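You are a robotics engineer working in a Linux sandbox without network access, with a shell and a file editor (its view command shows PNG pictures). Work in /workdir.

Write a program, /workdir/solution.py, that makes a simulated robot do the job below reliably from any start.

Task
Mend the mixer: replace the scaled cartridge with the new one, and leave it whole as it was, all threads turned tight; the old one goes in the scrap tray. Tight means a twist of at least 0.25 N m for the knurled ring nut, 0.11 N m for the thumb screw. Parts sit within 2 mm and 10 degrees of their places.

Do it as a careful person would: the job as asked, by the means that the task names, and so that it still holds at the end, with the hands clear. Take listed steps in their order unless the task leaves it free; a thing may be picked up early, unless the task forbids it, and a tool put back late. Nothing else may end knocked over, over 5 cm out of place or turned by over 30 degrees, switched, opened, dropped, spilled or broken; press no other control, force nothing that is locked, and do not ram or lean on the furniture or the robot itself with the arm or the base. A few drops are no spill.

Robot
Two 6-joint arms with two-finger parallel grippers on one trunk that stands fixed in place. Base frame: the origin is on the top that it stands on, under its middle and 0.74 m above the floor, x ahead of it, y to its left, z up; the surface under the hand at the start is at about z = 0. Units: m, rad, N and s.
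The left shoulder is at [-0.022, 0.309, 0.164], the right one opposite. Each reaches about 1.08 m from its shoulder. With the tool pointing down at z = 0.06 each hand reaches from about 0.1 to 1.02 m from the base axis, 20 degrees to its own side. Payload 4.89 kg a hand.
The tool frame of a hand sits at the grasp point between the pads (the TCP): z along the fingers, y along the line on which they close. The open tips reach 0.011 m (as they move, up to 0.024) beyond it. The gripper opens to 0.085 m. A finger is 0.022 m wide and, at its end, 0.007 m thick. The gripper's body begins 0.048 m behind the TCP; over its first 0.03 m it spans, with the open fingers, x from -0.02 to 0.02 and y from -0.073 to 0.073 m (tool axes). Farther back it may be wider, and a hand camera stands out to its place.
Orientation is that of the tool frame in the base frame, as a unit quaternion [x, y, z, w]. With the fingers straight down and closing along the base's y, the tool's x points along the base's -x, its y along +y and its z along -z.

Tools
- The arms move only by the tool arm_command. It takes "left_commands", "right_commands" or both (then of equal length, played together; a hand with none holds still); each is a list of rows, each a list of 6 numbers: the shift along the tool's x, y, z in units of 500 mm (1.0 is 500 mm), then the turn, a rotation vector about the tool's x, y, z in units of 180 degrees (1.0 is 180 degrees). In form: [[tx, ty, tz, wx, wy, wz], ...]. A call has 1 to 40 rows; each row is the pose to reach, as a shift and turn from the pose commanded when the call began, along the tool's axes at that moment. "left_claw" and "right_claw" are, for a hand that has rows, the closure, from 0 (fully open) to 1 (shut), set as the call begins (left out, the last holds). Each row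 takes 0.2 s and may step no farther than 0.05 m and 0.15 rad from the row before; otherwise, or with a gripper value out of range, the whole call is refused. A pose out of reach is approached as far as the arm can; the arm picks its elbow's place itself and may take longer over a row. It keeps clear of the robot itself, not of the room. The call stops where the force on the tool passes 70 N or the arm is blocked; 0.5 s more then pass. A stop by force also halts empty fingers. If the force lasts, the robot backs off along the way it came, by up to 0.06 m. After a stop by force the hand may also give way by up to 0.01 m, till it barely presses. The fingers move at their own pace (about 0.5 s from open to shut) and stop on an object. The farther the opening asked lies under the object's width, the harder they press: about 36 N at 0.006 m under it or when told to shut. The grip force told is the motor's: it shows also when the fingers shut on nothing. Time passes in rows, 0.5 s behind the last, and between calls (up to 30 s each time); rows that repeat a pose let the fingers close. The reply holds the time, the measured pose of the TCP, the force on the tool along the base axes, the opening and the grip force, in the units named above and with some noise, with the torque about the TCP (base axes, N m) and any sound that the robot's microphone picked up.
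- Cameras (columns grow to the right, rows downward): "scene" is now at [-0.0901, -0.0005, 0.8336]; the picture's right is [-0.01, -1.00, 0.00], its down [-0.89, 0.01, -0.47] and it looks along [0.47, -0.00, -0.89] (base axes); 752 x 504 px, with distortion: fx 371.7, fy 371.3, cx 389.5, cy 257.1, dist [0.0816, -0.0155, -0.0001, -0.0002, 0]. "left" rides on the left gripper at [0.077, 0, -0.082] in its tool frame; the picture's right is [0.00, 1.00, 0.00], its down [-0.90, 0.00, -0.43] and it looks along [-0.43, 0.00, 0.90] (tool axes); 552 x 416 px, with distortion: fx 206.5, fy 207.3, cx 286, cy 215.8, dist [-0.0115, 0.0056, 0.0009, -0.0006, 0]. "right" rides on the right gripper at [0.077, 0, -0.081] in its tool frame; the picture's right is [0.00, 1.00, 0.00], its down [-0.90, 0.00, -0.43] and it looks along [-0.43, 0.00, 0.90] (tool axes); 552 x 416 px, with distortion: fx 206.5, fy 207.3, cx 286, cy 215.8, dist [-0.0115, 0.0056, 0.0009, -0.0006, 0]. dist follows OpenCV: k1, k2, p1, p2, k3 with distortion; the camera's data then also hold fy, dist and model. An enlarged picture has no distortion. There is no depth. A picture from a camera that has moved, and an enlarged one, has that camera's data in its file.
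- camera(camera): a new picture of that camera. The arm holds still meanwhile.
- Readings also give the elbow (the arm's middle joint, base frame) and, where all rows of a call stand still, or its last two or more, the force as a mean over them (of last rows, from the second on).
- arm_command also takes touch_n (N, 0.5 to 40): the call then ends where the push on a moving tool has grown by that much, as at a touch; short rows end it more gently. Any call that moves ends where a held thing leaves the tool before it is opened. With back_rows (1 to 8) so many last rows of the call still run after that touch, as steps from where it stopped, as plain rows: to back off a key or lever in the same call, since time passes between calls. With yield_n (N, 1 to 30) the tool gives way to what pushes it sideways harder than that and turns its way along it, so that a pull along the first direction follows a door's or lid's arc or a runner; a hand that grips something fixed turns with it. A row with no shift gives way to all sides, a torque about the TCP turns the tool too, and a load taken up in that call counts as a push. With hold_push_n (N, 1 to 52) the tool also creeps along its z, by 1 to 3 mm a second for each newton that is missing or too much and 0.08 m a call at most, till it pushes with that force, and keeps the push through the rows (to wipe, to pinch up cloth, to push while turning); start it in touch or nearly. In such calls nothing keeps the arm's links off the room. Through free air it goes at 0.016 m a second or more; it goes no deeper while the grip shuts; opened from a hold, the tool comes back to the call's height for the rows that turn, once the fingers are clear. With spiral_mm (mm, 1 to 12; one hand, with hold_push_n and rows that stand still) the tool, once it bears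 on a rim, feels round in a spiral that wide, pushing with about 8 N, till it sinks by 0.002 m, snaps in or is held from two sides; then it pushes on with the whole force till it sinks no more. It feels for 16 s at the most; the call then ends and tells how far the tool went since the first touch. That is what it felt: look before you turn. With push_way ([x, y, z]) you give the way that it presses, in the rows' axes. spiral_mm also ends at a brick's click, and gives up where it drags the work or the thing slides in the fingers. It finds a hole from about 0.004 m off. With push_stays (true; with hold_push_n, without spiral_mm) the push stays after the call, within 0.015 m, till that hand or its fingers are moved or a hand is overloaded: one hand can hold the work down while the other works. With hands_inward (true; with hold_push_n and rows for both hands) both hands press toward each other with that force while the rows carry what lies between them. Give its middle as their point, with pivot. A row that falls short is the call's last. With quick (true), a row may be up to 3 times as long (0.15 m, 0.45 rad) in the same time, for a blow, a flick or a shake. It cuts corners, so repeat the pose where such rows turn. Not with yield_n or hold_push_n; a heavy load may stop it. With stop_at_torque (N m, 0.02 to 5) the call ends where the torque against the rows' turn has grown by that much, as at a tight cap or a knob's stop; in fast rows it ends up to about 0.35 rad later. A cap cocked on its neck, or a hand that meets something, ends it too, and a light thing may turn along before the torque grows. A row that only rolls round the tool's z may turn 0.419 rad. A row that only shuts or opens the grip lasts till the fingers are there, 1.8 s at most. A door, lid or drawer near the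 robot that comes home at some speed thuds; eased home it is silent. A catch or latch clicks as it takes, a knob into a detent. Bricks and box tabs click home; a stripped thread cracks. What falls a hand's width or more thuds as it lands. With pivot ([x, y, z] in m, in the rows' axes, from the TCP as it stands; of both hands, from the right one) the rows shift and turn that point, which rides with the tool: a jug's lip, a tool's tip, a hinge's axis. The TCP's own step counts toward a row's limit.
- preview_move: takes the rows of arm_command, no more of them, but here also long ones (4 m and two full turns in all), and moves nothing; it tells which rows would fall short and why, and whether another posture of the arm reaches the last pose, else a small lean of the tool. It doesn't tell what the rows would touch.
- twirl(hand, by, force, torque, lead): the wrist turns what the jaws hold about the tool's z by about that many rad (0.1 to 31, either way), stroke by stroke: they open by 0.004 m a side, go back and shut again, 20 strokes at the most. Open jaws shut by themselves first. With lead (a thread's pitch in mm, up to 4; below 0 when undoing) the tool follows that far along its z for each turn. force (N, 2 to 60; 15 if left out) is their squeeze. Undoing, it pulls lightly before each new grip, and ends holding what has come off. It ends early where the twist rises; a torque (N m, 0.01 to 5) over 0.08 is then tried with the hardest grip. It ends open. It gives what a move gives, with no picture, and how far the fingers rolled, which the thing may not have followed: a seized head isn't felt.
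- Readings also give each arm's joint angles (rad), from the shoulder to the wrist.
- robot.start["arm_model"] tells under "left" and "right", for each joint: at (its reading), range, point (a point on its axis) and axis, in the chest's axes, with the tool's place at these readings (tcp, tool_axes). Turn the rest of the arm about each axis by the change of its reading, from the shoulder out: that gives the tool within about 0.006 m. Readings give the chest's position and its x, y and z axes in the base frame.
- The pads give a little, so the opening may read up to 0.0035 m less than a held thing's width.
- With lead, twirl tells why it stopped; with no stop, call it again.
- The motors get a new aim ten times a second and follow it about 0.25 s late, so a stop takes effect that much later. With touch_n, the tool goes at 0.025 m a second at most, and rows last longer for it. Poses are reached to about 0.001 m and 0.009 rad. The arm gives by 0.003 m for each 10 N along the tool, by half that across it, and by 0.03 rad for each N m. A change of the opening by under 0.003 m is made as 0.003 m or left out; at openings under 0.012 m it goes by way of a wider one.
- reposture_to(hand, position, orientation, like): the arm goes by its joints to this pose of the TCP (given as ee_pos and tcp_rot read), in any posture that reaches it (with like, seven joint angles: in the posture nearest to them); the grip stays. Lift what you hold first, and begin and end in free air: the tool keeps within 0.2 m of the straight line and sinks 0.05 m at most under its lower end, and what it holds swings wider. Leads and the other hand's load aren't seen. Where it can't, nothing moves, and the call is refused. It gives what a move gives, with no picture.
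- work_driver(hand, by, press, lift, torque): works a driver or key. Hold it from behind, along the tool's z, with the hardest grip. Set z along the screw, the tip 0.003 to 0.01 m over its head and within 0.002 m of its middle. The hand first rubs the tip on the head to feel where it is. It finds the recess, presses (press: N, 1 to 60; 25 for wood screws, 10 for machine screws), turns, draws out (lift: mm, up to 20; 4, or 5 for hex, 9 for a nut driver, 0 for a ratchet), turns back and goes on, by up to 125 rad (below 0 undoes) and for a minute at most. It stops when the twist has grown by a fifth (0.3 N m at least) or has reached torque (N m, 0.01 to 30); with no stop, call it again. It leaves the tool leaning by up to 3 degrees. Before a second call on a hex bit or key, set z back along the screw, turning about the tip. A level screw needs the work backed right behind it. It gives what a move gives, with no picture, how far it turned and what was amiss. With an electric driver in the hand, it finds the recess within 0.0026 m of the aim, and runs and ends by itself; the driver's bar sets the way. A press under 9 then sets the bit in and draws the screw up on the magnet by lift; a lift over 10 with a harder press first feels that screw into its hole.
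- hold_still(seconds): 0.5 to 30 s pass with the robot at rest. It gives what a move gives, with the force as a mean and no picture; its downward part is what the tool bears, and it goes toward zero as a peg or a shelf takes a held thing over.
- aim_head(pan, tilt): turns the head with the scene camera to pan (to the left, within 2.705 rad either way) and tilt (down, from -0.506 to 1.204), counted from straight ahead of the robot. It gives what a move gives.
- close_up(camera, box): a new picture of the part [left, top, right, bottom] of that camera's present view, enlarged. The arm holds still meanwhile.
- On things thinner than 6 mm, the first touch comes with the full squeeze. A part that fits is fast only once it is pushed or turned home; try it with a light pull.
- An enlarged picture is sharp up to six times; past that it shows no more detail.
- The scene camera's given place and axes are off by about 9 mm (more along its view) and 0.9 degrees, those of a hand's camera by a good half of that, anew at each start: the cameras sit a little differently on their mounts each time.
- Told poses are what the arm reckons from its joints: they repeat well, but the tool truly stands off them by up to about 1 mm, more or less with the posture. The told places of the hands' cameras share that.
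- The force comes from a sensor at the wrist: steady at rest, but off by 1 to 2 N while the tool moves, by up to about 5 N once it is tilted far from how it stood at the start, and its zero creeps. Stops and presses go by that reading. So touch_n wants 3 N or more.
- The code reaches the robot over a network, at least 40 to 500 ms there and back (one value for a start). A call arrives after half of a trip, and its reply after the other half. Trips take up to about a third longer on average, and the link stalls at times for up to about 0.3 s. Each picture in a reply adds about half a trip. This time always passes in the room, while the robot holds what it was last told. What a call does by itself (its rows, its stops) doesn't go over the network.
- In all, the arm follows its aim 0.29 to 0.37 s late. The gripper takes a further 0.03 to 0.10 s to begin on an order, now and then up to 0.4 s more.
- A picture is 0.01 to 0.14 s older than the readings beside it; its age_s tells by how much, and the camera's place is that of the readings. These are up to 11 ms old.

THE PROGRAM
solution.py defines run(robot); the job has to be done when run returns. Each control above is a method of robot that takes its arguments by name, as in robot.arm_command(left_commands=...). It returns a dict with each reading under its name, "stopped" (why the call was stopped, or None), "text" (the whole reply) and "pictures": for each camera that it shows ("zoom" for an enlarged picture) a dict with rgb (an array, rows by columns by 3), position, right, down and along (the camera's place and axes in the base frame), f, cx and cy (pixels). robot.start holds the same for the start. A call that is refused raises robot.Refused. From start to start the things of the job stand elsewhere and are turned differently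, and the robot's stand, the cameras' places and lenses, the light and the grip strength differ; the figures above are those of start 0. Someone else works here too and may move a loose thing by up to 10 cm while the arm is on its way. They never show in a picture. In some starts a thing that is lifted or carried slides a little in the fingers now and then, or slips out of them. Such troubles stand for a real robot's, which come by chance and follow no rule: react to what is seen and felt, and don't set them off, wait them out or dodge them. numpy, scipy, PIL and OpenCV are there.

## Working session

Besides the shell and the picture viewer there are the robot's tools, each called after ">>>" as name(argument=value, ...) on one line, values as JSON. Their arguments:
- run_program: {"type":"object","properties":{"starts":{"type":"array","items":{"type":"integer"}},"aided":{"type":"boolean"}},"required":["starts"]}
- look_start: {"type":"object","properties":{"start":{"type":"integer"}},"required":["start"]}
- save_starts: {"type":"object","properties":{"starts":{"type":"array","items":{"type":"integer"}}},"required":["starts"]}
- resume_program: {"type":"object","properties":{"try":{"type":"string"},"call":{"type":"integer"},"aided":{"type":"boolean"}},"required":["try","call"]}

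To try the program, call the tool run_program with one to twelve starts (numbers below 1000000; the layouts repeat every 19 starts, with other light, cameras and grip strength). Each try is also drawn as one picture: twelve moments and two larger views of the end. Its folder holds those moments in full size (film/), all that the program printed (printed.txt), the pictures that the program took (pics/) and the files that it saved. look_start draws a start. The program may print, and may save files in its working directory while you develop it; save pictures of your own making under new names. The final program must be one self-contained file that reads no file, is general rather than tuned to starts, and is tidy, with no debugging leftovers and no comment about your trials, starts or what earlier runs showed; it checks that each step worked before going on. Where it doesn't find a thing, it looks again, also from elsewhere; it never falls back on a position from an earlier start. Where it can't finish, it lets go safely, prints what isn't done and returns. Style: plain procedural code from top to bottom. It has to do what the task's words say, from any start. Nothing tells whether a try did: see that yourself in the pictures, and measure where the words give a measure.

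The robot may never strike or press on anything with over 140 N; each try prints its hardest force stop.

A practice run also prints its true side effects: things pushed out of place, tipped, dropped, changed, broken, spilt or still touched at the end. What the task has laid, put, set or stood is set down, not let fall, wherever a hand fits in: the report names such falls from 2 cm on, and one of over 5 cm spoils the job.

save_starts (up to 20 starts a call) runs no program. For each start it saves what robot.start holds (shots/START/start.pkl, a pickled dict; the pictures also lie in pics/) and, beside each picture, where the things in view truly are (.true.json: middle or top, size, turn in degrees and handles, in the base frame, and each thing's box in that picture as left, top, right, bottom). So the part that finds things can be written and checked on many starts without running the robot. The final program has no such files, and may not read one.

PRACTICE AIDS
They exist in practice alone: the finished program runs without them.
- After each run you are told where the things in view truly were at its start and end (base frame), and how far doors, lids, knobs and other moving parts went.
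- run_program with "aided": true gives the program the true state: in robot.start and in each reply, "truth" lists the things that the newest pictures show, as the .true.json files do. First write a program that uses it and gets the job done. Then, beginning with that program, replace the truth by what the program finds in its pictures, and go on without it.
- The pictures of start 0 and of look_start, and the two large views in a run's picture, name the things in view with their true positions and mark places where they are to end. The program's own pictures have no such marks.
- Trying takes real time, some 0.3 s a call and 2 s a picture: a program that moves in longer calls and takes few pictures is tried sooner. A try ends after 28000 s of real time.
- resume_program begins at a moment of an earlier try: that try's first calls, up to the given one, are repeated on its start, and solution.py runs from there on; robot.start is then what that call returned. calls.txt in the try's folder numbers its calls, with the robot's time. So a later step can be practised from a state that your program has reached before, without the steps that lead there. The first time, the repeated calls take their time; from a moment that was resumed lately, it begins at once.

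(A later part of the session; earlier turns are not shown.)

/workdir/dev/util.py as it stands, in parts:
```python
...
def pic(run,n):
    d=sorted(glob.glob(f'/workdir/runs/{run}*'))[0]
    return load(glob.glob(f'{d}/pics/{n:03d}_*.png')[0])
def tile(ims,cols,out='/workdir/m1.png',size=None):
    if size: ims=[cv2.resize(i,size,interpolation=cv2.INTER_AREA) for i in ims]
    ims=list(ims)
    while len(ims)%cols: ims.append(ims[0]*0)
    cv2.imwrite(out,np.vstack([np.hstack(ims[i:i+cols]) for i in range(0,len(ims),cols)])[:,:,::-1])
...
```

```bash
cd /workdir && cat src/a_vision.py && cat t2.py && ls runs dev && nproc
```

```text
import math

import cv2
import numpy as np
from scipy.ndimage import map_coordinates
from scipy.optimize import least_squares
from scipy.spatial.transform import Rotation

UP = np.array([0.0, 0.0, 1.0])


# ---------------------------------------------------------------- frames

def frame(x=0.0, y=0.0, z=0.0, yaw=0.0, pitch=0.0, roll=0.0):
    T = np.eye(4)
    T[:3, :3] = Rotation.from_euler('ZYX', [yaw, pitch, roll]).as_matrix()
    T[:3, 3] = x, y, z
    return T


def carry(T, points):
    return np.asarray(points, float) @ T[:3, :3].T + T[:3, 3]


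def near(angle, to, period=2 * math.pi):
    """The equivalent of an angle that lies nearest to another."""
    return angle + period * round((to - angle) / period)


# ---------------------------------------------------------------- outlines
# An outline has one row for each edge point: place, tangent, and the normals of the two faces that meet there.

def circle(radius, z, face=1.0, count=48):
    a = (np.arange(count) + 0.5) * 2 * math.pi / count
    out = np.c_[np.cos(a), np.sin(a), 0 * a]
    return np.c_[radius * out + z * UP, np.cross(UP, out), out, np.tile(face * UP, (count, 1))]


def lines(corners, z, gap, face=1.0, closed=True, trim=0.0):
    corners = np.c_[corners, np.full(len(corners), z)]
    rows = []
    for a, b in list(zip(corners, np.roll(corners, -1, 0)))[:len(corners) - (not closed)]:
        length = np.linalg.norm(b - a)
        along = (b - a) / length
        count = max(2, round((length - 2 * trim) / gap))
        for s in trim + (np.arange(count) + 0.5) / count * (length - 2 * trim):
            rows.append(np.r_[a + s * along, along, np.cross(along, UP), face * UP])
    return np.array(rows)


def oblong(half_x, half_y, z, gap, face=1.0, trim=0.0):
    return lines([(half_x, -half_y), (half_x, half_y), (-half_x, half_y), (-half_x, -half_y)], z, gap, face, trim=trim)


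def moved(T, outline):
    out = (outline.reshape(-1, 4, 3) @ T[:3, :3].T).reshape(-1, 12)
    out[:, :3] += T[:3, 3]
    return out


def facing(pic, outline):
    """Which edge points border a face that is turned to the camera."""
    view = pic['position'] - outline[:, :3]
    return np.maximum((view * outline[:, 6:9]).sum(1), (view * outline[:, 9:12]).sum(1)) > 0


# ---------------------------------------------------------------- pictures

def camera_frame(pic):
    T = np.eye(4)
    T[:3] = np.c_[pic['right'], pic['down'], pic['along'], pic['position']]
    return T


def corrected(pic, fix):
    """The picture with its camera shifted and turned by fix, given along the camera's own axes."""
    T = camera_frame(pic)
    axes = T[:3, :3] @ Rotation.from_rotvec(fix[3:]).as_matrix()
    return dict(pic, position=T[:3, 3] + T[:3, :3] @ fix[:3], right=axes[:, 0], down=axes[:, 1], along=axes[:, 2])


def project(pic, points):
    d = np.asarray(points, float) - pic['position']
    depth = np.maximum(d @ pic['along'], 1e-3)
    x, y = d @ pic['right'] / depth, d @ pic['down'] / depth
    if 'dist' in pic:
        k1, k2, p1, p2, k3 = pic['dist']
        r2 = np.minimum(x * x + y * y, 4.0)
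        gain = 1 + r2 * (k1 + r2 * (k2 + r2 * k3))
        x, y = x * gain + 2 * p1 * x * y + p2 * (r2 + 2 * x * x), y * gain + p1 * (r2 + 2 * y * y) + 2 * p2 * x * y
    return np.stack([pic['cx'] + pic['f'] * x, pic['cy'] + pic.get('fy', pic['f']) * y], -1)


def on_level(pic, pixels, z):
    """Where the rays through these pixels meet the level z."""
    lens = np.array([[pic['f'], 0, pic['cx']], [0, pic.get('fy', pic['f']), pic['cy']], [0, 0, 1]])
    flat = cv2.undistortPoints(np.asarray(pixels, float).reshape(-1, 1, 2), lens, np.asarray(pic.get('dist', np.zeros(5)), float))[:, 0]
    rays = flat[:, :1] * pic['right'] + flat[:, 1:] * pic['down'] + pic['along']
    return pic['position'] + rays * (z - pic['position'][2]) / np.minimum(rays[:, 2:], -1e-3)


def pixel_size(pic, points):
    return np.maximum((np.asarray(points) - pic['position']) @ pic['along'], 1e-3) / pic['f']


def tones(pic, blur):
    """The picture's logarithm, so that edges count alike in light and in shade."""
    return cv2.GaussianBlur(np.log(pic['rgb'].astype(np.float32) + 25), (0, 0), blur)


def normals(pic, outline):
    pixels = project(pic, outline[..., :3])
    along = project(pic, outline[..., :3] + 1e-4 * outline[..., 3:6]) - pixels
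    along /= np.linalg.norm(along, axis=-1, keepdims=True) + 1e-12
    return pixels, np.stack([along[..., 1], -along[..., 0]], -1)


def inside(pic, pixels, margin=2):
    rows, columns = pic['rgb'].shape[:2]
    return (pixels[..., 0] > margin) & (pixels[..., 0] < columns - 1 - margin) & (pixels[..., 1] > margin) & (pixels[..., 1] < rows - 1 - margin)


def pick_pixels(image, pixels):
    u = np.clip(np.rint(pixels[..., 0]), 0, image.shape[1] - 1).astype(int)
    v = np.clip(np.rint(pixels[..., 1]), 0, image.shape[0] - 1).astype(int)
    return image[v, u]


def edge_field(pic, spread):
    """Edge directions as doubled angles, of length near 1 on a clear edge, spread over so many pixels."""
    image = tones(pic, max(0.7, 0.3 * spread))
    slope = cv2.Sobel(image, cv2.CV_32F, 1, 0) / 8 + 1j * cv2.Sobel(image, cv2.CV_32F, 0, 1) / 8
    power, doubled = (abs(slope) ** 2).sum(2), (slope ** 2).sum(2)
    doubled /= power + (0.045 / max(1.0, 0.4 * spread)) ** 2
    return cv2.GaussianBlur(doubled.real, (0, 0), 0.5 * spread) + 1j * cv2.GaussianBlur(doubled.imag, (0, 0), 0.5 * spread)


def sweep(pic, outline, poses, places, step, count=1, apart=0.02):
    """The best matches (score, frame) of an outline in any of these poses, shifted to any of these places."""
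    places = np.c_[places, np.zeros(len(places))]
    field = edge_field(pic, max(1.0, step / np.median(pixel_size(pic, places + poses[0][:3, 3]))))
    scores = np.zeros((len(poses), len(places)))
    for i, T in enumerate(poses):
        edges = moved(T, outline)
        for first in range(0, len(places), 2000):
            rows = np.repeat(edges[None], len(places[first:first + 2000]), 0)
            rows[..., :3] += places[first:first + 2000, None]
            view = pic['position'] - rows[..., :3]
            shown = np.maximum((view * rows[..., 6:9]).sum(-1), (view * rows[..., 9:12]).sum(-1)) > 0
            pixels, across = normals(pic, rows)
            match = (pick_pixels(field, pixels) * (across[..., 0] - 1j * across[..., 1]) ** 2).real
            scores[i, first:first + 2000] = (match * shown * inside(pic, pixels)).sum(1) / np.maximum(shown.sum(1), 1)
    best = []
    for _ in range(count):
        i, j = np.unravel_index(np.argmax(scores), scores.shape)
        best.append((scores[i, j], frame(*places[j]) @ poses[i]))
        scores[:, np.linalg.norm(places - places[j], axis=1) < apart] = -1
    return best


def grid(middle, half, step):
    side = np.arange(-round(half / step), round(half / step) + 1) * step
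    return np.stack(np.meshgrid(side, side), -1).reshape(-1, 2) + np.asarray(middle)[:2]


def edges_near(pic, image, outline, reach):
    """For each edge point, the likeliest edge within reach across it: its pixel, the way across and its clearness."""
    pixels, across = normals(pic, outline)
    span = np.maximum(reach / pixel_size(pic, outline[:, :3]), 1.5)
    steps = np.linspace(-1.25, 1.25, 41)
    along = np.c_[-across[:, 1], across[:, 0]] * np.clip(0.0005 / pixel_size(pic, outline[:, :3]), 0.7, 3)[:, None]
    probes = pixels[:, None] + steps[None, :, None] * span[:, None, None] * across[:, None]
    profile = sum(np.stack([map_coordinates(image[..., c], (probes + k * along[:, None])[..., ::-1].transpose(2, 0, 1), order=1, mode='nearest')
                            for c in range(3)], -1) for k in (-1, 0, 1)) / 3
    slope = np.linalg.norm(np.gradient(profile, axis=1), axis=-1) / (span[:, None] * (steps[1] - steps[0]))
    peak = (slope[:, 1:-1] >= slope[:, :-2]) & (slope[:, 1:-1] > slope[:, 2:])
    clear = slope ** 2 / (slope ** 2 + 0.04 ** 2)
    at = np.argmax(peak * (np.sqrt(slope) * clear * np.exp(-0.5 * (steps / 0.7) ** 2))[:, 1:-1], 1) + 1
    k = np.arange(len(at))
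    a, b, c = slope[k, at - 1], slope[k, at], slope[k, at + 1]
    offset = (steps[at] + (steps[1] - steps[0]) * np.clip(0.5 * (a - c) / np.minimum(a - 2 * b + c, -1e-9), -0.5, 0.5)) * span
    return pixels + offset[:, None] * across, across, clear[k, at] * peak[k, at - 1] * inside(pic, pixels)


def fit(views, guess, leeway, reaches=(0.003, 0.002, 0.001, 0.0007)):
    """Fits the numbers q so that the outlines of views(q), a list of (picture, outline), lie on edges.

    Returns q and, for each view, the share of its outline that was found.
    """
    guess, leeway = np.asarray(guess, float), np.asarray(leeway, float)
    images = [tones(pic, 1.0) for pic, _ in views(guess)]
    free = np.zeros(len(guess))

    def gaps(free, found):
        return [((project(pic, edges[shown, :3]) - pixels) * across).sum(1) * pixel_size(pic, edges[shown, :3])
                for (pic, edges), (shown, pixels, across, _) in zip(views(guess + free * leeway), found)]

    for reach in reaches:
        found = []
        for (pic, edges), image in zip(views(guess + free * leeway), images):
            shown = facing(pic, edges)
            found.append((shown, *edges_near(pic, image, edges[shown], reach)))
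        for _ in range(3):
            weights = [clear / (1 + (gap / (0.4 * reach)) ** 2) for gap, (_, _, _, clear) in zip(gaps(free, found), found)]
            weight = np.sqrt(np.concatenate(weights)) / 0.0008
            free = least_squares(lambda f: np.r_[np.concatenate(gaps(f, found)) * weight, f], free, method='lm', max_nfev=40 * len(free)).x
    shares = []
    for gap, (pic, edges), (_, _, _, clear) in zip(gaps(free, found), views(guess + free * leeway), found):
        tolerance = max(0.0005, 0.7 * np.median(pixel_size(pic, edges[:, :3])))
        shares.append(float(np.mean(clear * (abs(gap) < tolerance))) if len(gap) else 0.0)
    return guess + free * leeway, shares
import sys,time; sys.path.insert(0,'dev')
from util import *; from a_vision import *
np.set_printoptions(precision=4,suppress=True,linewidth=160)
def model(g):
    return np.vstack([circle(g[0],0.211,count=32),oblong(g[1],g[2],0.2,0.004,trim=0.006)[:], oblong(g[3],g[4],g[5],0.008,trim=0.004),
       lines([(0.028,-g[6]),(g[7],-g[6]),(g[7],g[6]),(0.028,g[6])],g[8],0.006,closed=False,trim=0.002)]+[moved(frame(a*g[9],b*g[10]),circle(0.0035,g[11],count=8)) for a in (-1,1) for b in (-1,1)])
g0=np.array([0.0104,0.026,0.022,0.07,0.06,0.01,0.017,0.1055,0.199,0.057,0.047,0.011])
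def model_fixed(g):
    # same point count for all g
    m0=model(g0); return m0+sum((model(g0+1e-6*np.eye(12)[i])-m0)/1e-6*(g[i]-g0[i]) for i in range(12)) if False else m0+np.tensordot(g-g0,J,1)
J=np.array([(model(g0+1e-6*np.eye(12)[i])-model(g0))/1e-6 for i in range(12)])
for s,M in ((0,(0.2447,-0.1302)),(2,(0.1451,-0.03)),(7,(0.2951,0.02))):
    z=pics(f'023_start{s}','zoom')[1:]
    T=frame(*M,0,math.pi/2)
    t=time.time()
    q,sh=fit(lambda q:[(corrected(p,q[:6]),moved(frame(q[6],q[7],0,q[8]),model(g0))) for p in z],[0]*6+[*M,math.pi/2],[0.005]*3+[0.01]*3+[0.01,0.01,0.05],(0.008,0.005,0.003,0.002,0.001))
    print(q,np.array(sh),time.time()-t)
    q,sh=fit(lambda q:[(corrected(p,q[:6]),moved(frame(q[6],q[7],0,q[8]),model_fixed(q[9:]))) for p in z],np.r_[q,g0],[0.005]*3+[0.01]*3+[0.01,0.01,0.05]+[0.003]*12,(0.003,0.002,0.001,0.0007))
    print(q[:9],q[9:],np.array(sh))
    if s==0: tile([draw(corrected(p,q[:6]),moved(frame(q[6],q[7],0,q[8]),model_fixed(q[9:]))) for p in z[2:]],3)
dev:
base.py
e1.py
e10.py
e11.py
e12.py
e13.py
e14.py
e2.py
e3.py
e4.py
e5.py
e6.py
e7.py
e8.py
e9.py
mk.sh
mont.py
util.py
z.sh

runs:
002_start0
003_start0
004_start0
005_start0
006_start0
007_start0
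008_start0
009_start0
010_start0
011_start0
012_start0
013_start0
014_start0
015_start0
016_start0
017_start0
018_start0
019_start0
020_start0
021_start0
022_start0
023_start0
023_start2
023_start7
2
```

```bash
cd /workdir && sed -i 's/g0=np.array(\[0.0104,0.026,0.022,0.07,0.06,0.01,0.017,0.1055,/g0=np.array([0.0104,0.0261,0.0221,0.0701,0.0601,0.01,0.0171,0.1056,/' t2.py && time python3 t2.py
```

```text
[-0.0002  0.0016  0.0107 -0.0094  0.0026  0.0007  0.2436 -0.1293  1.5611] [0.4383 0.4475 0.5287 0.5392 0.4765 0.4578 0.4671 0.4208] 16.212718725204468
[-0.0001  0.0018  0.0129 -0.0074  0.0019  0.0016  0.2435 -0.1293  1.5621] [0.0103 0.0251 0.0209 0.07   0.0601 0.0097 0.0168 0.1055 0.1968 0.056  0.0462 0.0123] [0.5115 0.5932 0.5549 0.6085 0.5671 0.4891 0.4664 0.5551]
[ 0.0008 -0.0002  0.0125 -0.0016 -0.004  -0.0032  0.1444 -0.0304  1.5783] [0.5436 0.4941 0.5456 0.5484 0.5229 0.4439 0.4258 0.478 ] 16.93556833267212
[ 0.0009 -0.0004  0.0133 -0.0013 -0.0039 -0.0039  0.1444 -0.0304  1.5809] [0.0104 0.0257 0.021  0.0702 0.0602 0.0098 0.017  0.1059 0.1966 0.0561 0.0462 0.0124] [0.6344 0.5895 0.5697 0.6024 0.5475 0.4893 0.4426 0.5496]
[-0.0014  0.0005 -0.0041  0.0056  0.0075  0.0028  0.2941  0.0195  1.574 ] [0.4378 0.4414 0.596  0.5805 0.5394 0.395  0.4009 0.4161] 17.817054271697998
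[-0.0013  0.0005 -0.002   0.0064  0.0071  0.0026  0.2939  0.0194  1.5744] [0.0102 0.0256 0.021  0.0698 0.0598 0.011  0.0167 0.1048 0.1968 0.0557 0.0458 0.0137] [0.5478 0.5156 0.6067 0.5589 0.6225 0.4128 0.4345 0.5181]
real	2m17.872s
user	2m17.929s
sys	0m0.088s
```

View /workdir/start0/pics/000_scene.png

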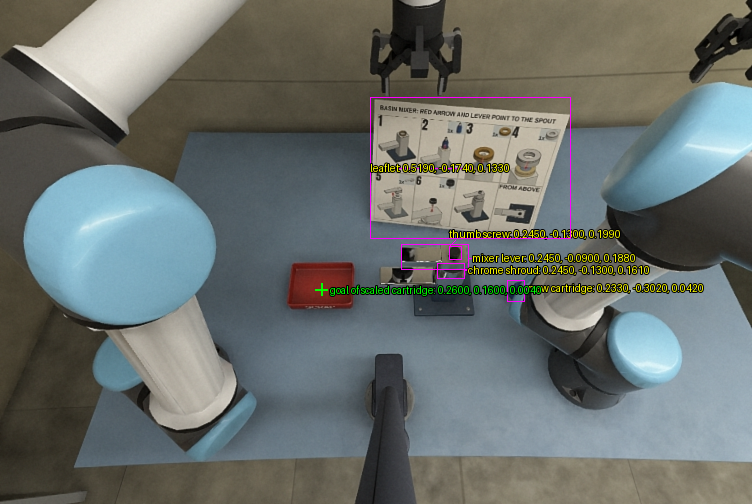

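View /workdir/m1.png

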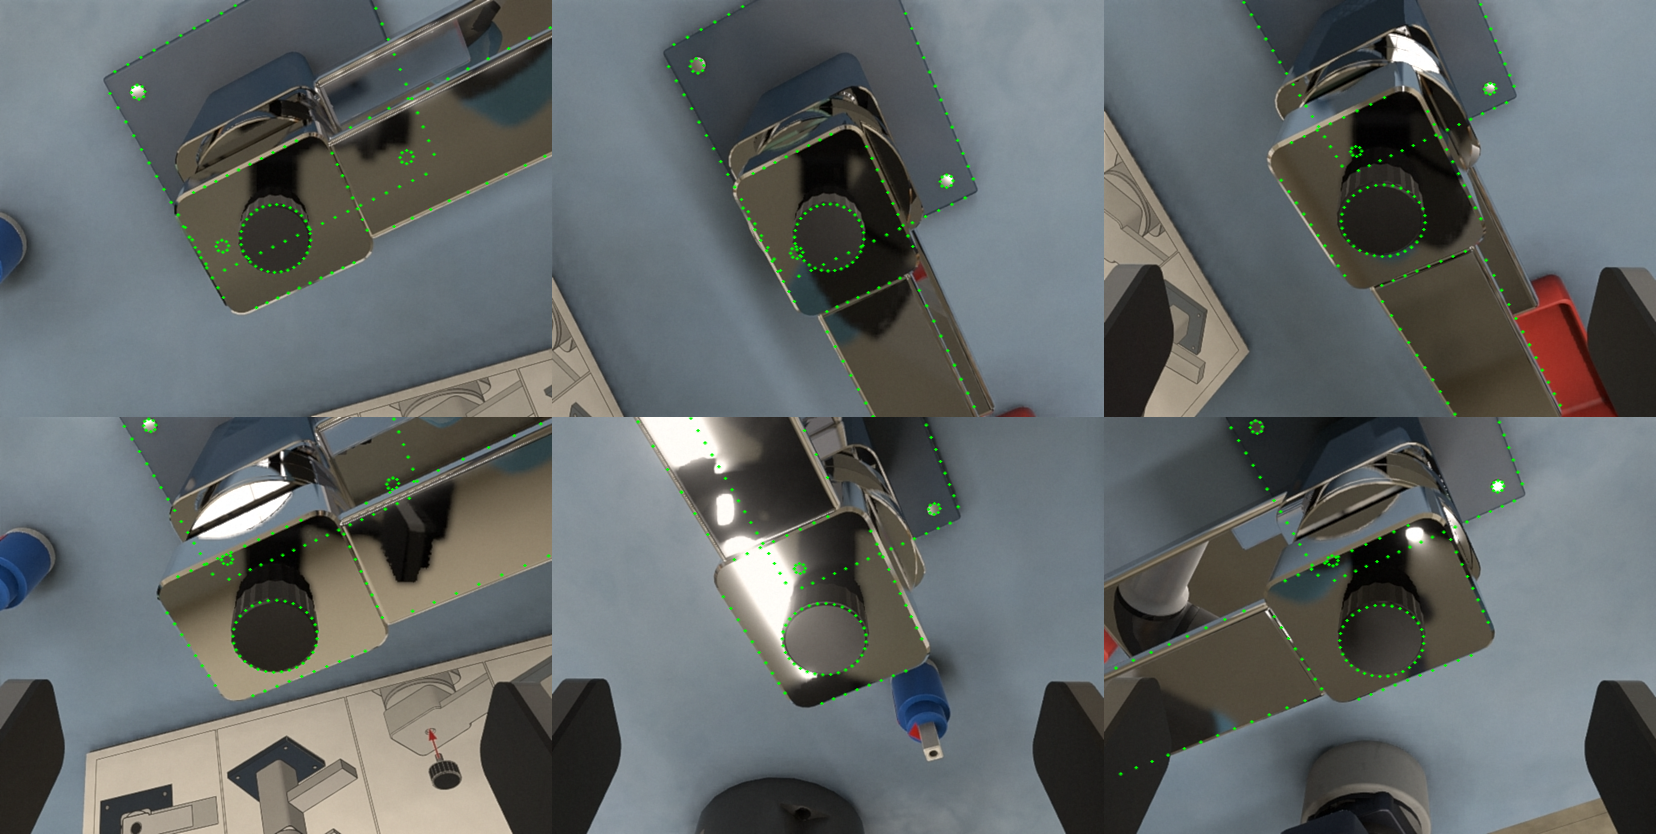

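```bash
cd /workdir && cat dev/e14.py && cat shots/0/pics/*scene.true.json | head -120; ls shots/0 shots/0/pics; cat runs/023_start0/printed.txt | head -40
```

```text
def prev(h,pts):
    p0,R0=pose(h); y0=yaw_now(h)
    rows=[]
    for p,y in pts:
        y=near(y,heading(h,p))
        rows.append([float(v) for v in np.r_[R0.T@(np.array(p)-p0)/0.5,0,0,-(y-y0)/math.pi]])
    return S['robot'].preview_move(**{h+'_commands':rows})
def run(robot):
    begin(robot)
    T={t['name']:t for t in robot.start['truth']}
    M=np.array(T['thumb screw']['centre'])*[1,1,0]
    swing('right',-2.3,0.5,0.4); log('r','right')
    swing('left',0.5,0.45,0.4); log('l','left')
    note(robot.aim_head(pan=0,tilt=1.15)); shot('scene')
    zoom('scene',[200,120,560,361])
    h='left'
    go(h,M+[0,0,0.4],0)
    if abs(M[1]+0.13)<0.01:
      for ang in (-1.0,):
        for rho in (0.18,0.2,0.22,0.24,0.26,0.28,0.3):
          p=np.array([0.06+rho*math.cos(ang),0.42+rho*math.sin(ang)]); psi=heading(h,p)
          for z in (0.08,0.024):
            out=''
            for dy in np.arange(-2.8,2.9,0.7):
                r=prev(h,[([*p,0.3],psi+dy),([*p,z],psi+dy)]); out+='+' if 'every' in r['text'] else '.'
            print(rho,z,out)
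    for z in (0.36,0.25):
        for y in (-3.6,-2.03,-0.46,1.1)[::1 if z>0.3 else -1]:
            go(h,M+[0,0,z],y,rest=1)
            if z>0.3: shot(h)
            zoom_on(h,M+[0,0,0.15 if z>0.3 else 0.2],0.08 if z>0.3 else 0.06)
    go(h,M+[0.002,-0.002,0.24],0,claw=claw_for(0.036))
    go(h,M+[0.002,-0.002,0.2265],0,rest=2);log('off',h)
    for y in (0,-1.57,-3.14,-1.57,0,1.57):
        p=pose(h)[0]
        go(h,p,y,rest=1); log('pre',h)
        grip(h,0,4); log('grip',h)
        q=pose(h)[0]; grip(h,0.034,1)
        go(h,[q[0],q[1],0.2265],y)
{"time_s": 0.0, "things": [{"name": "new cartridge", "centre": [0.233, -0.302, 0.042], "size": [0.035, 0.035, 0.084], "yaw": -6.0, "tilt": 0, "foot_top_z": [0.0, 0.084], "box": [507, 280, 524, 301]}, {"name": "mixer lever", "centre": [0.245, -0.09, 0.188], "size": [0.131, 0.044, 0.025], "yaw": -90.0, "tilt": 0, "foot_top_z": [0.175, 0.2], "box": [401, 244, 468, 269]}, {"name": "chrome shroud", "centre": [0.245, -0.13, 0.161], "size": [0.058, 0.058, 0.021], "yaw": -90.0, "tilt": 0, "foot_top_z": [0.15, 0.171], "box": [437, 263, 464, 278]}, {"name": "thumb screw", "centre": [0.245, -0.13, 0.199], "size": [0.021, 0.021, 0.024], "yaw": -90.0, "tilt": 0, "foot_top_z": [0.187, 0.211], "box": [449, 246, 461, 259]}, {"name": "scrap", "top": [0.26, 0.16, 0.004], "size": [0.144, 0.104], "yaw": -90.0}, {"name": "leaflet", "centre": [0.519, -0.174, 0.133], "size": [0.42, 0.193, 0.265], "yaw": -98.0, "tilt": 0, "foot_top_z": [0.0, 0.265], "box": [370, 97, 570, 238]}]}shots/0:
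pics
start.pkl

shots/0/pics:
000_left.json
000_left.png
000_left.true.json
000_right.json
000_right.png
000_right.true.json
000_scene.json
000_scene.png
000_scene.true.json
r t=6.6 p=[-0.173, -0.8822, 0.4004] yaw=-131.6 F=[0.4, -0.8, 0.0] T=[0.12, 0.07, -0.01] w=0.0853 g=0.0 stop= 
l t=12.1 p=[0.5196, 0.517, 0.4] yaw=28.7 F=[-0.2, 0.9, -0.9] T=[-0.12, -0.03, 0.0] w=0.0853 g=0.2 stop= 
0.18 0.08 .........
0.18 0.024 .........
0.2 0.08 +..+....+
0.2 0.024 .........
0.22 0.08 ++++.++++
0.22 0.024 .........
0.24 0.08 +++++++++
0.24 0.024 .........
0.26 0.08 +++++++++
0.26 0.024 +++++++++
0.28 0.08 +++++++++
0.28 0.024 +++++++++
0.3 0.08 +++++++++
0.3 0.024 +++++++++
off t=60.3 p=[0.2468, -0.1328, 0.2263] yaw=-0.1 F=[0.3, 0.7, 0.7] T=[-0.1, 0.05, 0.0] w=0.0363 g=0.1 stop= 
pre t=61.3 p=[0.2469, -0.1327, 0.2263] yaw=-0.1 F=[0.9, 0.9, 0.1] T=[-0.12, 0.13, 0.0] w=0.0363 g=0.0 stop= 
grip t=63.0 p=[0.2469, -0.1303, 0.2267] yaw=-0.1 F=[-0.6, 9.8, 1.2] T=[0.0, -0.05, -0.01] w=0.0208 g=36.1 stop= 
pre t=68.5 p=[0.2466, -0.132, 0.2259] yaw=-89.9 F=[0.0, 0.8, 0.1] T=[-0.11, 0.01, -0.01] w=0.0344 g=0.0 stop= 
grip t=70.2 p=[0.2447, -0.1324, 0.2263] yaw=-90.0 F=[-8.1, 0.9, 1.5] T=[-0.04, 0.26, 0.01] w=0.0208 g=36.0 stop= 
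pre t=75.8 p=[0.2469, -0.1326, 0.2259] yaw=-179.7 F=[-0.1, 0.7, -0.6] T=[-0.1, -0.01, 0.0] w=0.0344 g=0.1 stop= 
grip t=77.4 p=[0.2471, -0.1301, 0.226] yaw=-179.5 F=[-0.5, 9.0, 0.5] T=[0.06, -0.01, -0.01] w=0.0208 g=35.4 stop= 
pre t=83.0 p=[0.2471, -0.1323, 0.2269] yaw=-89.9 F=[-0.2, 0.9, -0.6] T=[-0.13, -0.02, 0.0] w=0.0344 g=0.1 stop= 
grip t=84.7 p=[0.2448, -0.1325, 0.2271] yaw=-90.0 F=[-6.0, 0.5, 0.1] T=[-0.05, 0.28, 0.0] w=0.0208 g=35.4 stop= 
pre t=90.2 p=[0.2476, -0.1327, 0.2258] yaw=-0.0 F=[0.3, 1.1, 0.0] T=[-0.16, 0.05, -0.01] w=0.0344 g=0.0 stop= 
grip t=91.9 p=[0.2475, -0.1302, 0.2259] yaw=-0.0 F=[-0.7, 8.8, 1.3] T=[0.16, 0.04, -0.03] w=0.0208 g=35.7 stop= 
pre t=97.5 p=[0.2474, -0.1323, 0.2267] yaw=90.4 F=[-0.4, 1.6, -0.1] T=[-0.22, -0.06, -0.01] w=0.0344 g=0.0 stop= 
grip t=99.5 p=[0.2445, -0.1322, 0.2268] yaw=90.3 F=[-8.0, 2.1, 0.4] T=[-0.26, 0.17, -0.01] w=0.0208 g=35.8 stop= 
```

```bash
cd /workdir && python3 -c "
import sys; sys.path.insert(0,'dev')
from util import *
ims=[pic('004',21),pic('010',77),pic('010',85),pic('010',89),pic('010',95),pic('010',103),pic('010',107),pic('012',131),pic('012',138),pic('012',143),pic('012',160),pic('004',24)]
print([p['rgb'].shape for p in ims])
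tile([p['rgb'] for p in ims],4,size=(460,347))
"; cat dev/e9.py; cat dev/e11.py
```

```text
[(417, 552, 3), (417, 552, 3), (417, 552, 3), (417, 552, 3), (417, 552, 3), (417, 552, 3), (417, 552, 3), (417, 552, 3), (417, 552, 3), (417, 552, 3), (417, 552, 3), (417, 552, 3)]
def prev(h,pts):
    p0,R0=pose(h); y0=yaw_now(h)
    rows=[]
    for p,y in pts:
        y=near(y,heading(h,p))
        rows.append([float(v) for v in np.r_[R0.T@(np.array(p)-p0)/0.5,0,0,-(y-y0)/math.pi]])
    return S['robot'].preview_move(**{h+'_commands':rows})
def run(robot):
    begin(robot)
    for pan,tilt in ((-1.5,0.6),(1.5,0.6),(-2.6,0.6),(2.6,0.6)):
        note(robot.aim_head(pan=pan,tilt=tilt)); shot('scene')
    note(robot.aim_head(pan=0,tilt=1.1))
    go('right',[0.25,-0.85,0.4],-1.2); go('right',[-0.12,-0.87,0.4],-2.2); log('park','right'); print(S['r']['right_joint angles'],S['r']['right_elbow'])
    shot('scene')
    go('left',[0.3,-0.1,0.33],-1)
    r=prev('left',[([0.213,-0.364,0.3],-1),([0.213,-0.364,0.077],-1)]); print(r)
    for C in [(0.233,-0.302),(0.336,-0.361),(0.042,-0.172),(0.177,-0.255),(0.221,-0.317),(0.436,-0.289),(0.213,-0.364),(0.117,-0.271),(0.285,-0.379),(0.152,-0.219),(0.3,-0.45),(0.44,-0.39),(0.2,-0.45)]:
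        out=[]
        for y in (0,1.57,3.14,-1.57):
            r=prev('left',[([*C,0.3],y),([*C,0.077],y)]); out.append(r['text'][:110])
        print(C,out)
def sample(h,n=6):
    out=[]
    for i in range(n):
        note(S['robot'].hold_still(seconds=0.5)); out.append(S['r'][h+'_wrist_torque'][2])
    return 'Tz %.2f sd %.2f'%(np.mean(out),np.std(out))
def tr(h,name):
    r = S['robot'].camera(camera=h)
    return [(t['yaw'],t['foot_top_z']) for t in r['truth'] if name in t['name']]
def run(robot):
    begin(robot)
    h='right'
    grip(h,0,2); log('grip',h); print(sample(h,10))
    for i in range(8):
        roll(h,-0.04); e=extra()+str(S['r']['stopped'] or ''); print(round(math.degrees(yaw_now(h)),1),sample(h,6),tr(h,'nut'),e)
    for by,step in ((0.8,0.1),(0.4,0.1),(0.4,0.4),(0.8,0.4)):
        roll(h,by,step); log('roll',h); print(round(math.degrees(yaw_now(h)),1),sample(h,6),tr(h,'nut'))
    grip(h,0.06);grip(h,0)
    for i in range(12):
        roll(h,-0.04); e=extra()+str(S['r']['stopped'] or ''); print(round(math.degrees(yaw_now(h)),1),sample(h,6),tr(h,'nut'),e)
```

View /workdir/m1.png

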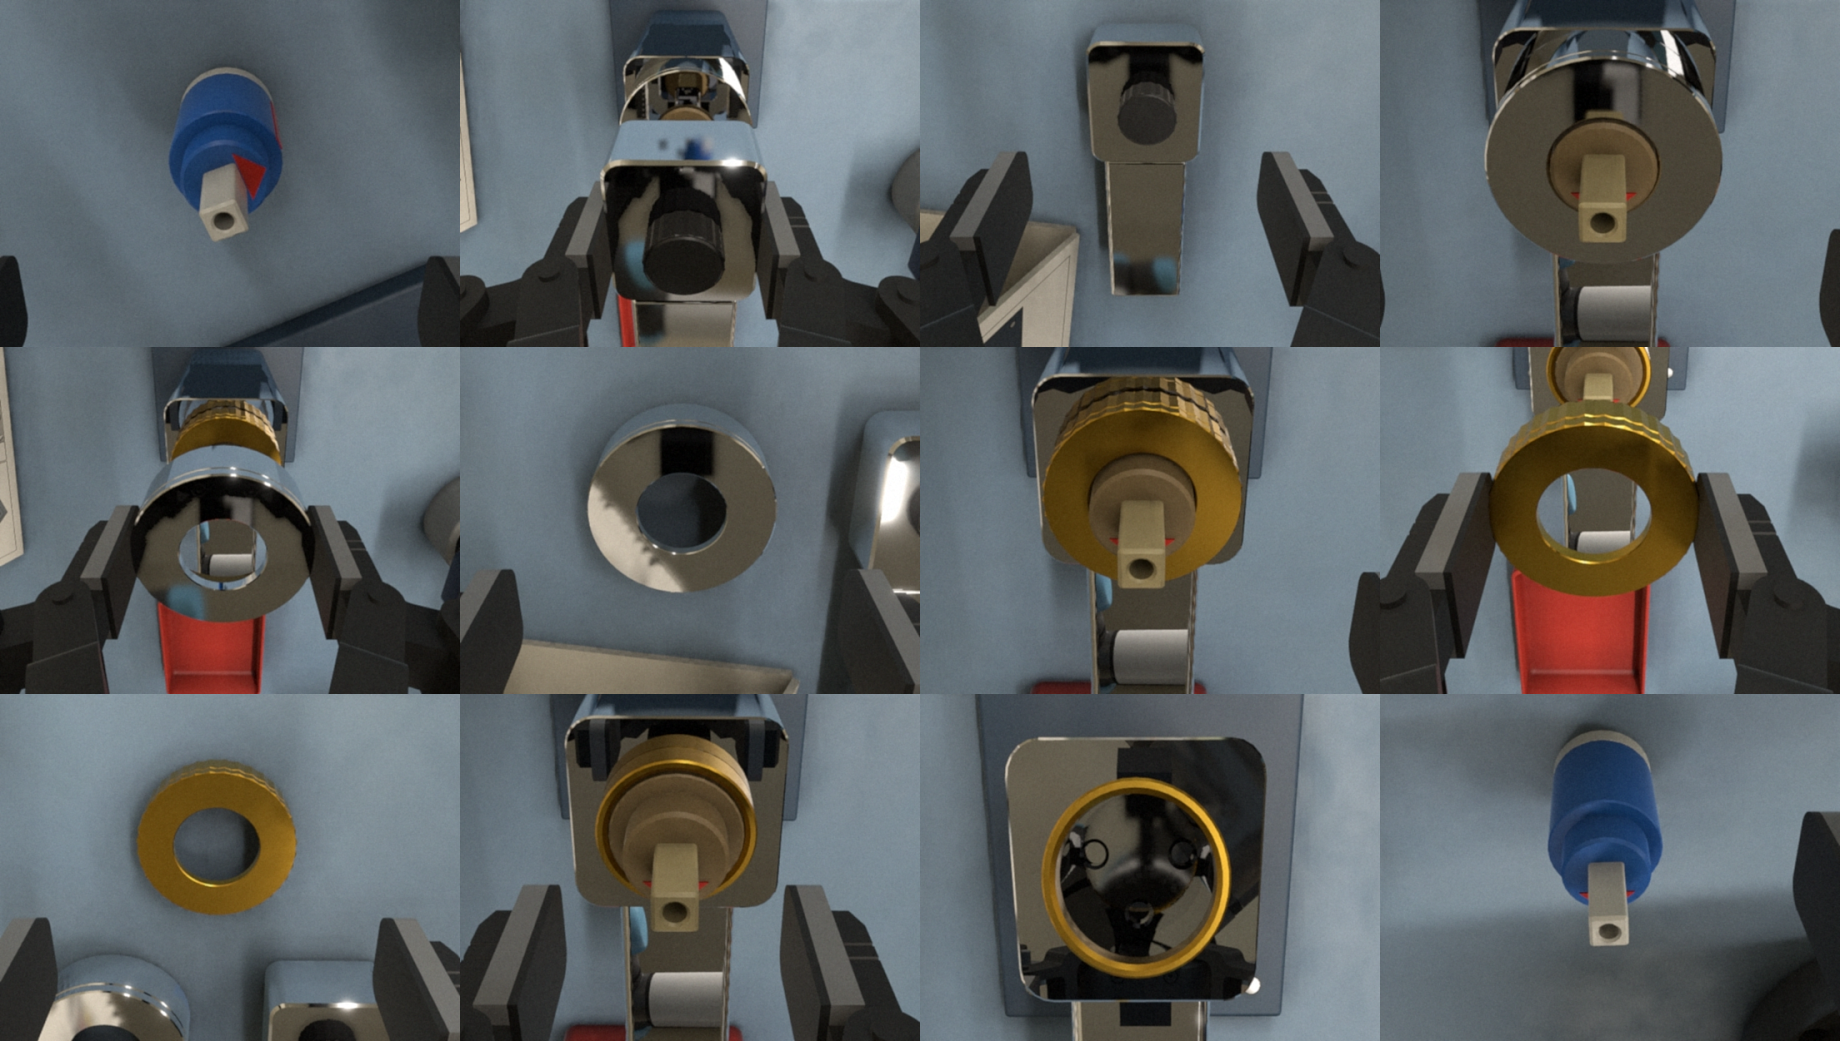

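```bash
cd /workdir && cat dev/e12.py dev/e13.py | head -120; cat runs/02[0-2]*/printed.txt | cut -c1-260 | head -90
```

```text
def run(robot):
    begin(robot)
    M=np.array([0.245,-0.13,0])
    h='right'; Y=math.pi/2
    twirl(h,by=2,force=30,torque=0.5,lead=1.5)
    truthc(h,'nut')
    go(h,M+[0,0,0.26]); L=np.array([0.4403,-0.45,0])
    go(h,L+[0,0,0.26],Y,claw=claw_for(0.072))
    go(h,L+[0,0,0.06]); go(h,L+[0,0,0.0245],rest=2)
    grip(h,0,3); log('grip shroud',h)
    go(h,L+[0,0,0.26]); go(h,M+[0,0,0.26]); go(h,M+[0,0,0.228],rest=2);go(h,M+[0,0,0.228],rest=2)
    truthc(h,'shroud')
    go(h,M+[0,0,0.17],step=0.0015,touch_n=4); log('shroud on',h)
    truthc(h,'shroud')
    for f in (10,20):
        command(h,[[0.0]*6]*6,hold_push_n=f); log('push',h)
        truthc(h,'shroud')
    grip(h,0.072);log('open',h)
    go(h,M+[0,0,0.26]); truthc(h,'shroud')
    L=np.array([0.3598,-0.4475,0])
    go(h,L+[0,0,0.26],Y,claw=claw_for(0.06))
    go(h,L+[0,0,0.06]); go(h,L+[0,0,0.026],rest=2)
    grip(h,0,3); log('grip lever',h)
    M2=M+[0,0.003,0]
    go(h,L+[0,0,0.26]); go(h,M2+[0,0,0.26]); go(h,M2+[0,0,0.228],rest=2);go(h,M2+[0,0,0.228],rest=2)
    truthc(h,'lever','screw')
    go(h,M2+[0,0,0.19],step=0.001,touch_n=4); log('lever on',h)
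    truthc(h,'lever','screw')
    command(h,[[0.0]*6]*6,hold_push_n=10); log('push',h)
    truthc(h,'lever','screw')
    grip(h,0.06);log('open',h)
    truthc(h,'lever','screw')
    go(h,M+[0,0,0.229]);  grip(h,0.03)
    zoom_on(h,M+[0,0,0.2],0.04)
    go(h,M+[0,0,0.229],3.5,rest=2)
    grip(h,0,2); log('grip screw',h)
    truthc(h,'lever','screw')
def tr(h,*names):
    r = S['robot'].camera(camera=h)
    return [(t['yaw'],t['centre'],t['foot_top_z']) for t in r['truth'] if any(name in t['name'] for name in names)]
def run(robot):
    begin(robot)
    h='right'
    for i in range(7):
        roll(h,5.6,rise=-0.0007,stop_at_torque=0.06)
        if S['r']['stopped']: break
        grip(h,0.03,1)
        roll(h,-5.6)
        grip(h,0,1)
    log('seat',h)
    grip(h,0.03,1);go(h,pose(h)[0],2.5); grip(h,0,1)
    for tq in (0.11,0.14,0.17,0.2,0.25,0.3):
        twirl(h,by=1.5,force=30,torque=tq,lead=0.8); print(tq,tr(h,'screw','lever'))
        if 'crack' in extra(): break
    grip(h,0,1)
    for tq in (0.06,0.09,0.11,0.14,0.17,0.2):
        roll(h,-0.3,step=0.05,stop_at_torque=tq); log('undo',h); print(tq,tr(h,'screw'))
        if not S['r']['stopped']: break
        roll(h,0.01)
twirl t=651.1 p=[0.2448, -0.1295, 0.1772] yaw=112.2 F=[0.3, -0.4, 0.2] T=[0.06, 0.04, -0.02] w=0.064 g=0.2 stop= fingers rolled: 2.007 | strokes: 3
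   TRUE knurled ring nut [0.245, -0.13, 0.158] [0.051, 0.051, 0.013] -26.0 0 [0.151, 0.164]
grip shroud t=659.8 p=[0.4405, -0.4493, 0.025] yaw=89.8 F=[-0.4, -0.1, 2.9] T=[0.07, 0.08, -0.01] w=0.058 g=35.5 stop= 
   TRUE chrome shroud [0.245, -0.131, 0.214] [0.058, 0.058, 0.021] -90.0 0 [0.203, 0.225]
shroud on t=675.0 p=[0.2452, -0.1295, 0.1763] yaw=89.8 F=[0.7, -0.4, 0.8] T=[0.07, 0.09, 0.0] w=0.058 g=36.1 stop=row 38 (right hand): TOUCH 
   TRUE chrome shroud [0.245, -0.13, 0.162] [0.058, 0.058, 0.021] -90.0 0 [0.151, 0.172]
push t=677.0 p=[0.2454, -0.1292, 0.1762] yaw=89.8 F=[-1.5, -1.6, 11.0] T=[-0.01, 0.14, -0.01] w=0.058 g=35.7 stop= 
   TRUE chrome shroud [0.246, -0.13, 0.162] [0.058, 0.058, 0.021] -90.0 0 [0.151, 0.172]
push t=678.9 p=[0.245, -0.1292, 0.175] yaw=89.8 F=[-4.9, -0.1, 16.8] T=[0.0, 0.17, -0.01] w=0.058 g=35.6 stop= heard: snap
   TRUE chrome shroud [0.245, -0.13, 0.161] [0.058, 0.058, 0.021] -90.0 0 [0.15, 0.171]
open t=680.6 p=[0.2449, -0.1292, 0.175] yaw=89.8 F=[0.5, -0.2, 0.4] T=[0.04, 0.06, 0.0] w=0.072 g=0.1 stop= 
   TRUE chrome shroud [0.245, -0.13, 0.161] [0.058, 0.058, 0.021] -90.0 0 [0.15, 0.171]
grip lever t=688.8 p=[0.3601, -0.4471, 0.0262] yaw=89.8 F=[-0.3, -0.9, 0.2] T=[0.13, -0.05, 0.0] w=0.0441 g=36.2 stop= 
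   TRUE mixer lever [0.245, -0.092, 0.214] [0.131, 0.044, 0.025] -90.0 1 [0.201, 0.228]
   TRUE thumb screw [0.246, -0.132, 0.225] [0.021, 0.021, 0.024] -79.0 1 [0.213, 0.238]
lever on t=698.6 p=[0.2453, -0.127, 0.22] yaw=89.8 F=[0.2, 0.5, 0.4] T=[0.09, 0.05, -0.01] w=0.0441 g=35.6 stop=row 12 (right hand): TOUCH 
   TRUE mixer lever [0.246, -0.091, 0.207] [0.131, 0.044, 0.025] -90.0 1 [0.193, 0.22]
   TRUE thumb screw [0.246, -0.131, 0.218] [0.021, 0.021, 0.024] -79.0 1 [0.206, 0.23]
push t=700.5 p=[0.2455, -0.1261, 0.21] yaw=90.0 F=[0.2, 4.1, 0.1] T=[0.12, 0.01, 0.02] w=0.0441 g=35.2 stop= 
   TRUE mixer lever [0.245, -0.09, 0.197] [0.131, 0.044, 0.025] -90.0 1 [0.183, 0.21]
   TRUE thumb screw [0.246, -0.13, 0.208] [0.021, 0.021, 0.024] -79.0 1 [0.196, 0.22]
open t=702.3 p=[0.2455, -0.126, 0.21] yaw=89.8 F=[0.4, -0.2, 0.4] T=[0.04, 0.06, 0.01] w=0.0605 g=0.1 stop= 
   TRUE mixer lever [0.247, -0.09, 0.187] [0.131, 0.044, 0.025] -92.0 1 [0.173, 0.201]
   TRUE thumb screw [0.245, -0.13, 0.202] [0.021, 0.021, 0.024] -79.0 0 [0.19, 0.214]
grip screw t=709.7 p=[0.2454, -0.1294, 0.2291] yaw=-159.1 F=[0.9, -0.9, 0.3] T=[0.15, 0.13, 0.0] w=0.0208 g=35.5 stop= 
   TRUE mixer lever [0.247, -0.09, 0.187] [0.131, 0.044, 0.025] -92.0 1 [0.173, 0.201]
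   TRUE thumb screw [0.245, -0.13, 0.202] [0.021, 0.021, 0.024] -79.0 0 [0.19, 0.214]
roll t=714.5 p=[0.2453, -0.1293, 0.2286] yaw=-120.3 F=[-2.7, -2.0, 0.9] T=[0.2, 0.26, 0.02] w=0.0208 g=35.2 stop= 
[(-92.0, [0.246, -0.09, 0.187], [0.173, 0.201]), (-40.0, [0.245, -0.13, 0.201], [0.189, 0.213])]
roll t=723.5 p=[0.2452, -0.1291, 0.2274] yaw=-120.3 F=[-2.9, -0.9, 0.1] T=[0.09, 0.28, 0.0] w=0.0208 g=35.6 stop= 
[(-91.0, [0.246, -0.09, 0.187], [0.173, 0.201]), (-1.0, [0.245, -0.13, 0.201], [0.189, 0.213])]
roll t=734.6 p=[0.2453, -0.1291, 0.2266] yaw=-120.3 F=[2.3, 2.5, -0.1] T=[0.27, 0.24, 0.02] w=0.0208 g=35.1 stop= 
[(-91.0, [0.245, -0.09, 0.187], [0.173, 0.201]), (39.0, [0.245, -0.13, 0.2], [0.188, 0.212])]
roll t=745.7 p=[0.2451, -0.1294, 0.2255] yaw=-120.3 F=[0.5, -1.6, 0.1] T=[0.18, 0.24, -0.03] w=0.0208 g=36.5 stop= 
[(-90.0, [0.245, -0.09, 0.187], [0.173, 0.201]), (77.0, [0.245, -0.13, 0.199], [0.187, 0.211])]
roll t=754.4 p=[0.2442, -0.1305, 0.2252] yaw=42.7 F=[1.0, -2.7, -0.2] T=[0.12, -0.06, -0.06] w=0.0204 g=35.6 stop=row 9 (right hand): the torque grew by the amount asked; the commanded pose is now the measured one 
[(-90.0, [0.245, -0.09, 0.187], [0.175, 0.2]), (-81.0, [0.245, -0.13, 0.199], [0.187, 0.211])]
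140.8 Tz 0.02 sd 0.00 [(-90.0, [0.245, -0.09, 0.187], [0.175, 0.2]), (-83.0, [0.245, -0.13, 0.199], [0.187, 0.211])] 
137.8 Tz 0.02 sd 0.00 [(-90.0, [0.245, -0.09, 0.187], [0.175, 0.2]), (-86.0, [0.245, -0.13, 0.199], [0.187, 0.211])] 
134.8 Tz 0.01 sd 0.00 [(-90.0, [0.245, -0.09, 0.187], [0.175, 0.2]), (-89.0, [0.245, -0.13, 0.199], [0.187, 0.211])] 
132.0 Tz -0.02 sd 0.00 [(-90.0, [0.245, -0.09, 0.187], [0.175, 0.2]), (-92.0, [0.245, -0.13, 0.199], [0.187, 0.211])] 
129.4 Tz 0.02 sd 0.01 [(-90.0, [0.245, -0.09, 0.187], [0.175, 0.2]), (-94.0, [0.245, -0.13, 0.199], [0.187, 0.211])] 
126.4 Tz 0.02 sd 0.02 [(-90.0, [0.245, -0.09, 0.187], [0.175, 0.2]), (-97.0, [0.245, -0.13, 0.199], [0.187, 0.211])] 
123.8 Tz 0.01 sd 0.02 [(-90.0, [0.245, -0.09, 0.187], [0.175, 0.2]), (-99.0, [0.245, -0.13, 0.199], [0.187, 0.211])] 
121.0 Tz 0.03 sd 0.01 [(-90.0, [0.245, -0.09, 0.187], [0.175, 0.2]), (-102.0, [0.245, -0.13, 0.199], [0.187, 0.211])] 
118.0 Tz 0.04 sd 0.02 [(-90.0, [0.245, -0.09, 0.187], [0.175, 0.2]), (-105.0, [0.245, -0.13, 0.199], [0.187, 0.211])] 
115.1 Tz 0.04 sd 0.02 [(-90.0, [0.245, -0.09, 0.187], [0.175, 0.2]), (-107.0, [0.245, -0.13, 0.199], [0.187, 0.211])] 
112.4 Tz 0.04 sd 0.01 [(-90.0, [0.245, -0.09, 0.187], [0.175, 0.2]), (-108.0, [0.245, -0.13, 0.199], [0.187, 0.211])] 
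109.3 Tz -0.01 sd 0.02 [(-90.0, [0.245, -0.09, 0.187], [0.175, 0.2]), (-108.0, [0.245, -0.13, 0.199], [0.187, 0.211])] 
seat t=754.1 p=[0.2443, -0.1303, 0.2254] yaw=44.5 F=[0.9, -0.1, 0.0] T=[0.03, 0.09, -0.01] w=0.0204 g=36.0 stop=row 8 (right hand): the torque grew by the amount asked; the commanded pose is now the measured one 
twirl t=771.6 p=[0.2445, -0.1295, 0.2259] yaw=125.0 F=[0.8, -0.7, 0.1] T=[0.09, 0.11, -0.01] w=0.0313 g=0.1 stop=the twist at the wrist rose to the torque asked for fingers rolled: 0.017 | strokes: 2 | stopped: the twist at the wrist rose to the torque asked f
0.11 [(-90.0, [0.245, -0.09, 0.187], [0.175, 0.2]), (-97.0, [0.245, -0.13, 0.199], [0.187, 0.211])]
twirl t=783.5 p=[0.2444, -0.1295, 0.226] yaw=121.4 F=[0.3, -1.1, -0.1] T=[0.17, 0.04, -0.01] w=0.0315 g=0.0 stop=the twist at the wrist rose to the torque asked for fingers rolled: 0.017 | strokes: 2 | stopped: the twist at the wrist rose to the torque asked f
0.14 [(-90.0, [0.245, -0.09, 0.187], [0.175, 0.2]), (-102.0, [0.245, -0.13, 0.199], [0.187, 0.211])]
twirl t=794.8 p=[0.2445, -0.1295, 0.2262] yaw=118.7 F=[0.8, -0.7, 0.1] T=[0.11, 0.1, -0.01] w=0.0315 g=0.0 stop=the twist at the wrist rose to the torque asked for fingers rolled: 0.0 | strokes: 2 | stopped: the twist at the wrist rose to the torque asked for
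0.17 [(-90.0, [0.245, -0.09, 0.187], [0.175, 0.2]), (-105.0, [0.245, -0.13, 0.199], [0.187, 0.211])]
twirl t=806.0 p=[0.2445, -0.1295, 0.2263] yaw=116.5 F=[0.5, -0.7, 0.0] T=[0.11, 0.07, -0.01] w=0.0315 g=0.0 stop=the twist at the wrist rose to the torque asked for fingers rolled: 0.0 | strokes: 2 | stopped: the twist at the wrist rose to the torque asked for
0.2 [(-90.0, [0.245, -0.09, 0.187], [0.175, 0.2]), (-109.0, [0.245, -0.13, 0.199], [0.187, 0.211])]
twirl t=818.0 p=[0.2445, -0.1293, 0.2263] yaw=108.6 F=[0.7, -0.5, 0.0] T=[0.08, 0.09, 0.0] w=0.0315 g=0.1 stop=the twist at the wrist rose to the torque asked for fingers rolled: 0.0 | strokes: 2 | stopped: the twist at the wrist rose to the torque asked for
0.25 [(-90.0, [0.245, -0.09, 0.187], [0.175, 0.2]), (-108.0, [0.245, -0.13, 0.199], [0.187, 0.211])]
twirl t=829.9 p=[0.2447, -0.1291, 0.2263] yaw=100.1 F=[0.8, -0.2, -0.1] T=[0.04, 0.11, -0.01] w=0.0315 g=0.1 stop=the twist at the wrist rose to the torque asked for fingers rolled: 0.0 | strokes: 2 | stopped: the twist at the wrist rose to the torque asked fo
0.3 [(-90.0, [0.245, -0.09, 0.187], [0.175, 0.2]), (-114.0, [0.245, -0.13, 0.199], [0.187, 0.211])]
undo t=831.9 p=[0.2447, -0.1291, 0.2264] yaw=100.6 F=[0.6, -1.5, 0.9] T=[0.16, 0.1, 0.29] w=0.0204 g=35.5 stop=row 2 (right hand): the torque grew by the amount asked; the commanded pose is now the measured one 
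0.06 [(-113.0, [0.245, -0.13, 0.199], [0.187, 0.211])]
undo t=833.8 p=[0.2447, -0.1291, 0.2264] yaw=100.3 F=[1.3, -1.3, 0.3] T=[0.16, 0.1, 0.25] w=0.0204 g=35.8 stop=row 2 (right hand): the torque grew by the amount asked; the commanded pose is now the measured one 
0.09 [(-113.0, [0.245, -0.13, 0.199], [0.187, 0.211])]
undo t=835.6 p=[0.2447, -0.129, 0.2264] yaw=100.3 F=[1.3, -0.5, -0.1] T=[0.12, 0.17, 0.25] w=0.0204 g=35.5 stop=row 2 (right hand): the torque grew by the amount asked; the commanded pose is now the measured one 
0.11 [(-113.0, [0.245, -0.13, 0.199], [0.187, 0.211])]
undo t=837.5 p=[0.2447, -0.1291, 0.2263] yaw=100.4 F=[-0.1, -1.5, 0.9] T=[0.19, 0.07, 0.21] w=0.0204 g=36.1 stop=row 2 (right hand): the torque grew by the amount asked; the commanded pose is now the measured one 
0.14 [(-113.0, [0.245, -0.13, 0.199], [0.187, 0.211])]
undo t=839.4 p=[0.2447, -0.129, 0.2263] yaw=100.4 F=[0.2, -2.0, 0.8] T=[0.17, 0.09, 0.29] w=0.0204 g=35.4 stop=row 3 (right hand): the torque grew by the amount asked; the commanded pose is now the measured one 
0.17 [(-113.0, [0.245, -0.13, 0.199], [0.187, 0.211])]
undo t=841.4 p=[0.2447, -0.129, 0.2263] yaw=101.2 F=[2.3, -0.3, 0.0] T=[0.05, 0.21, 0.23] w=0.0204 g=35.9 stop=row 3 (right hand): the torque grew by the amount asked; the commanded pose is now the measured one 
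0.2 [(-112.0, [0.245, -0.13, 0.199], [0.187, 0.211])]
```

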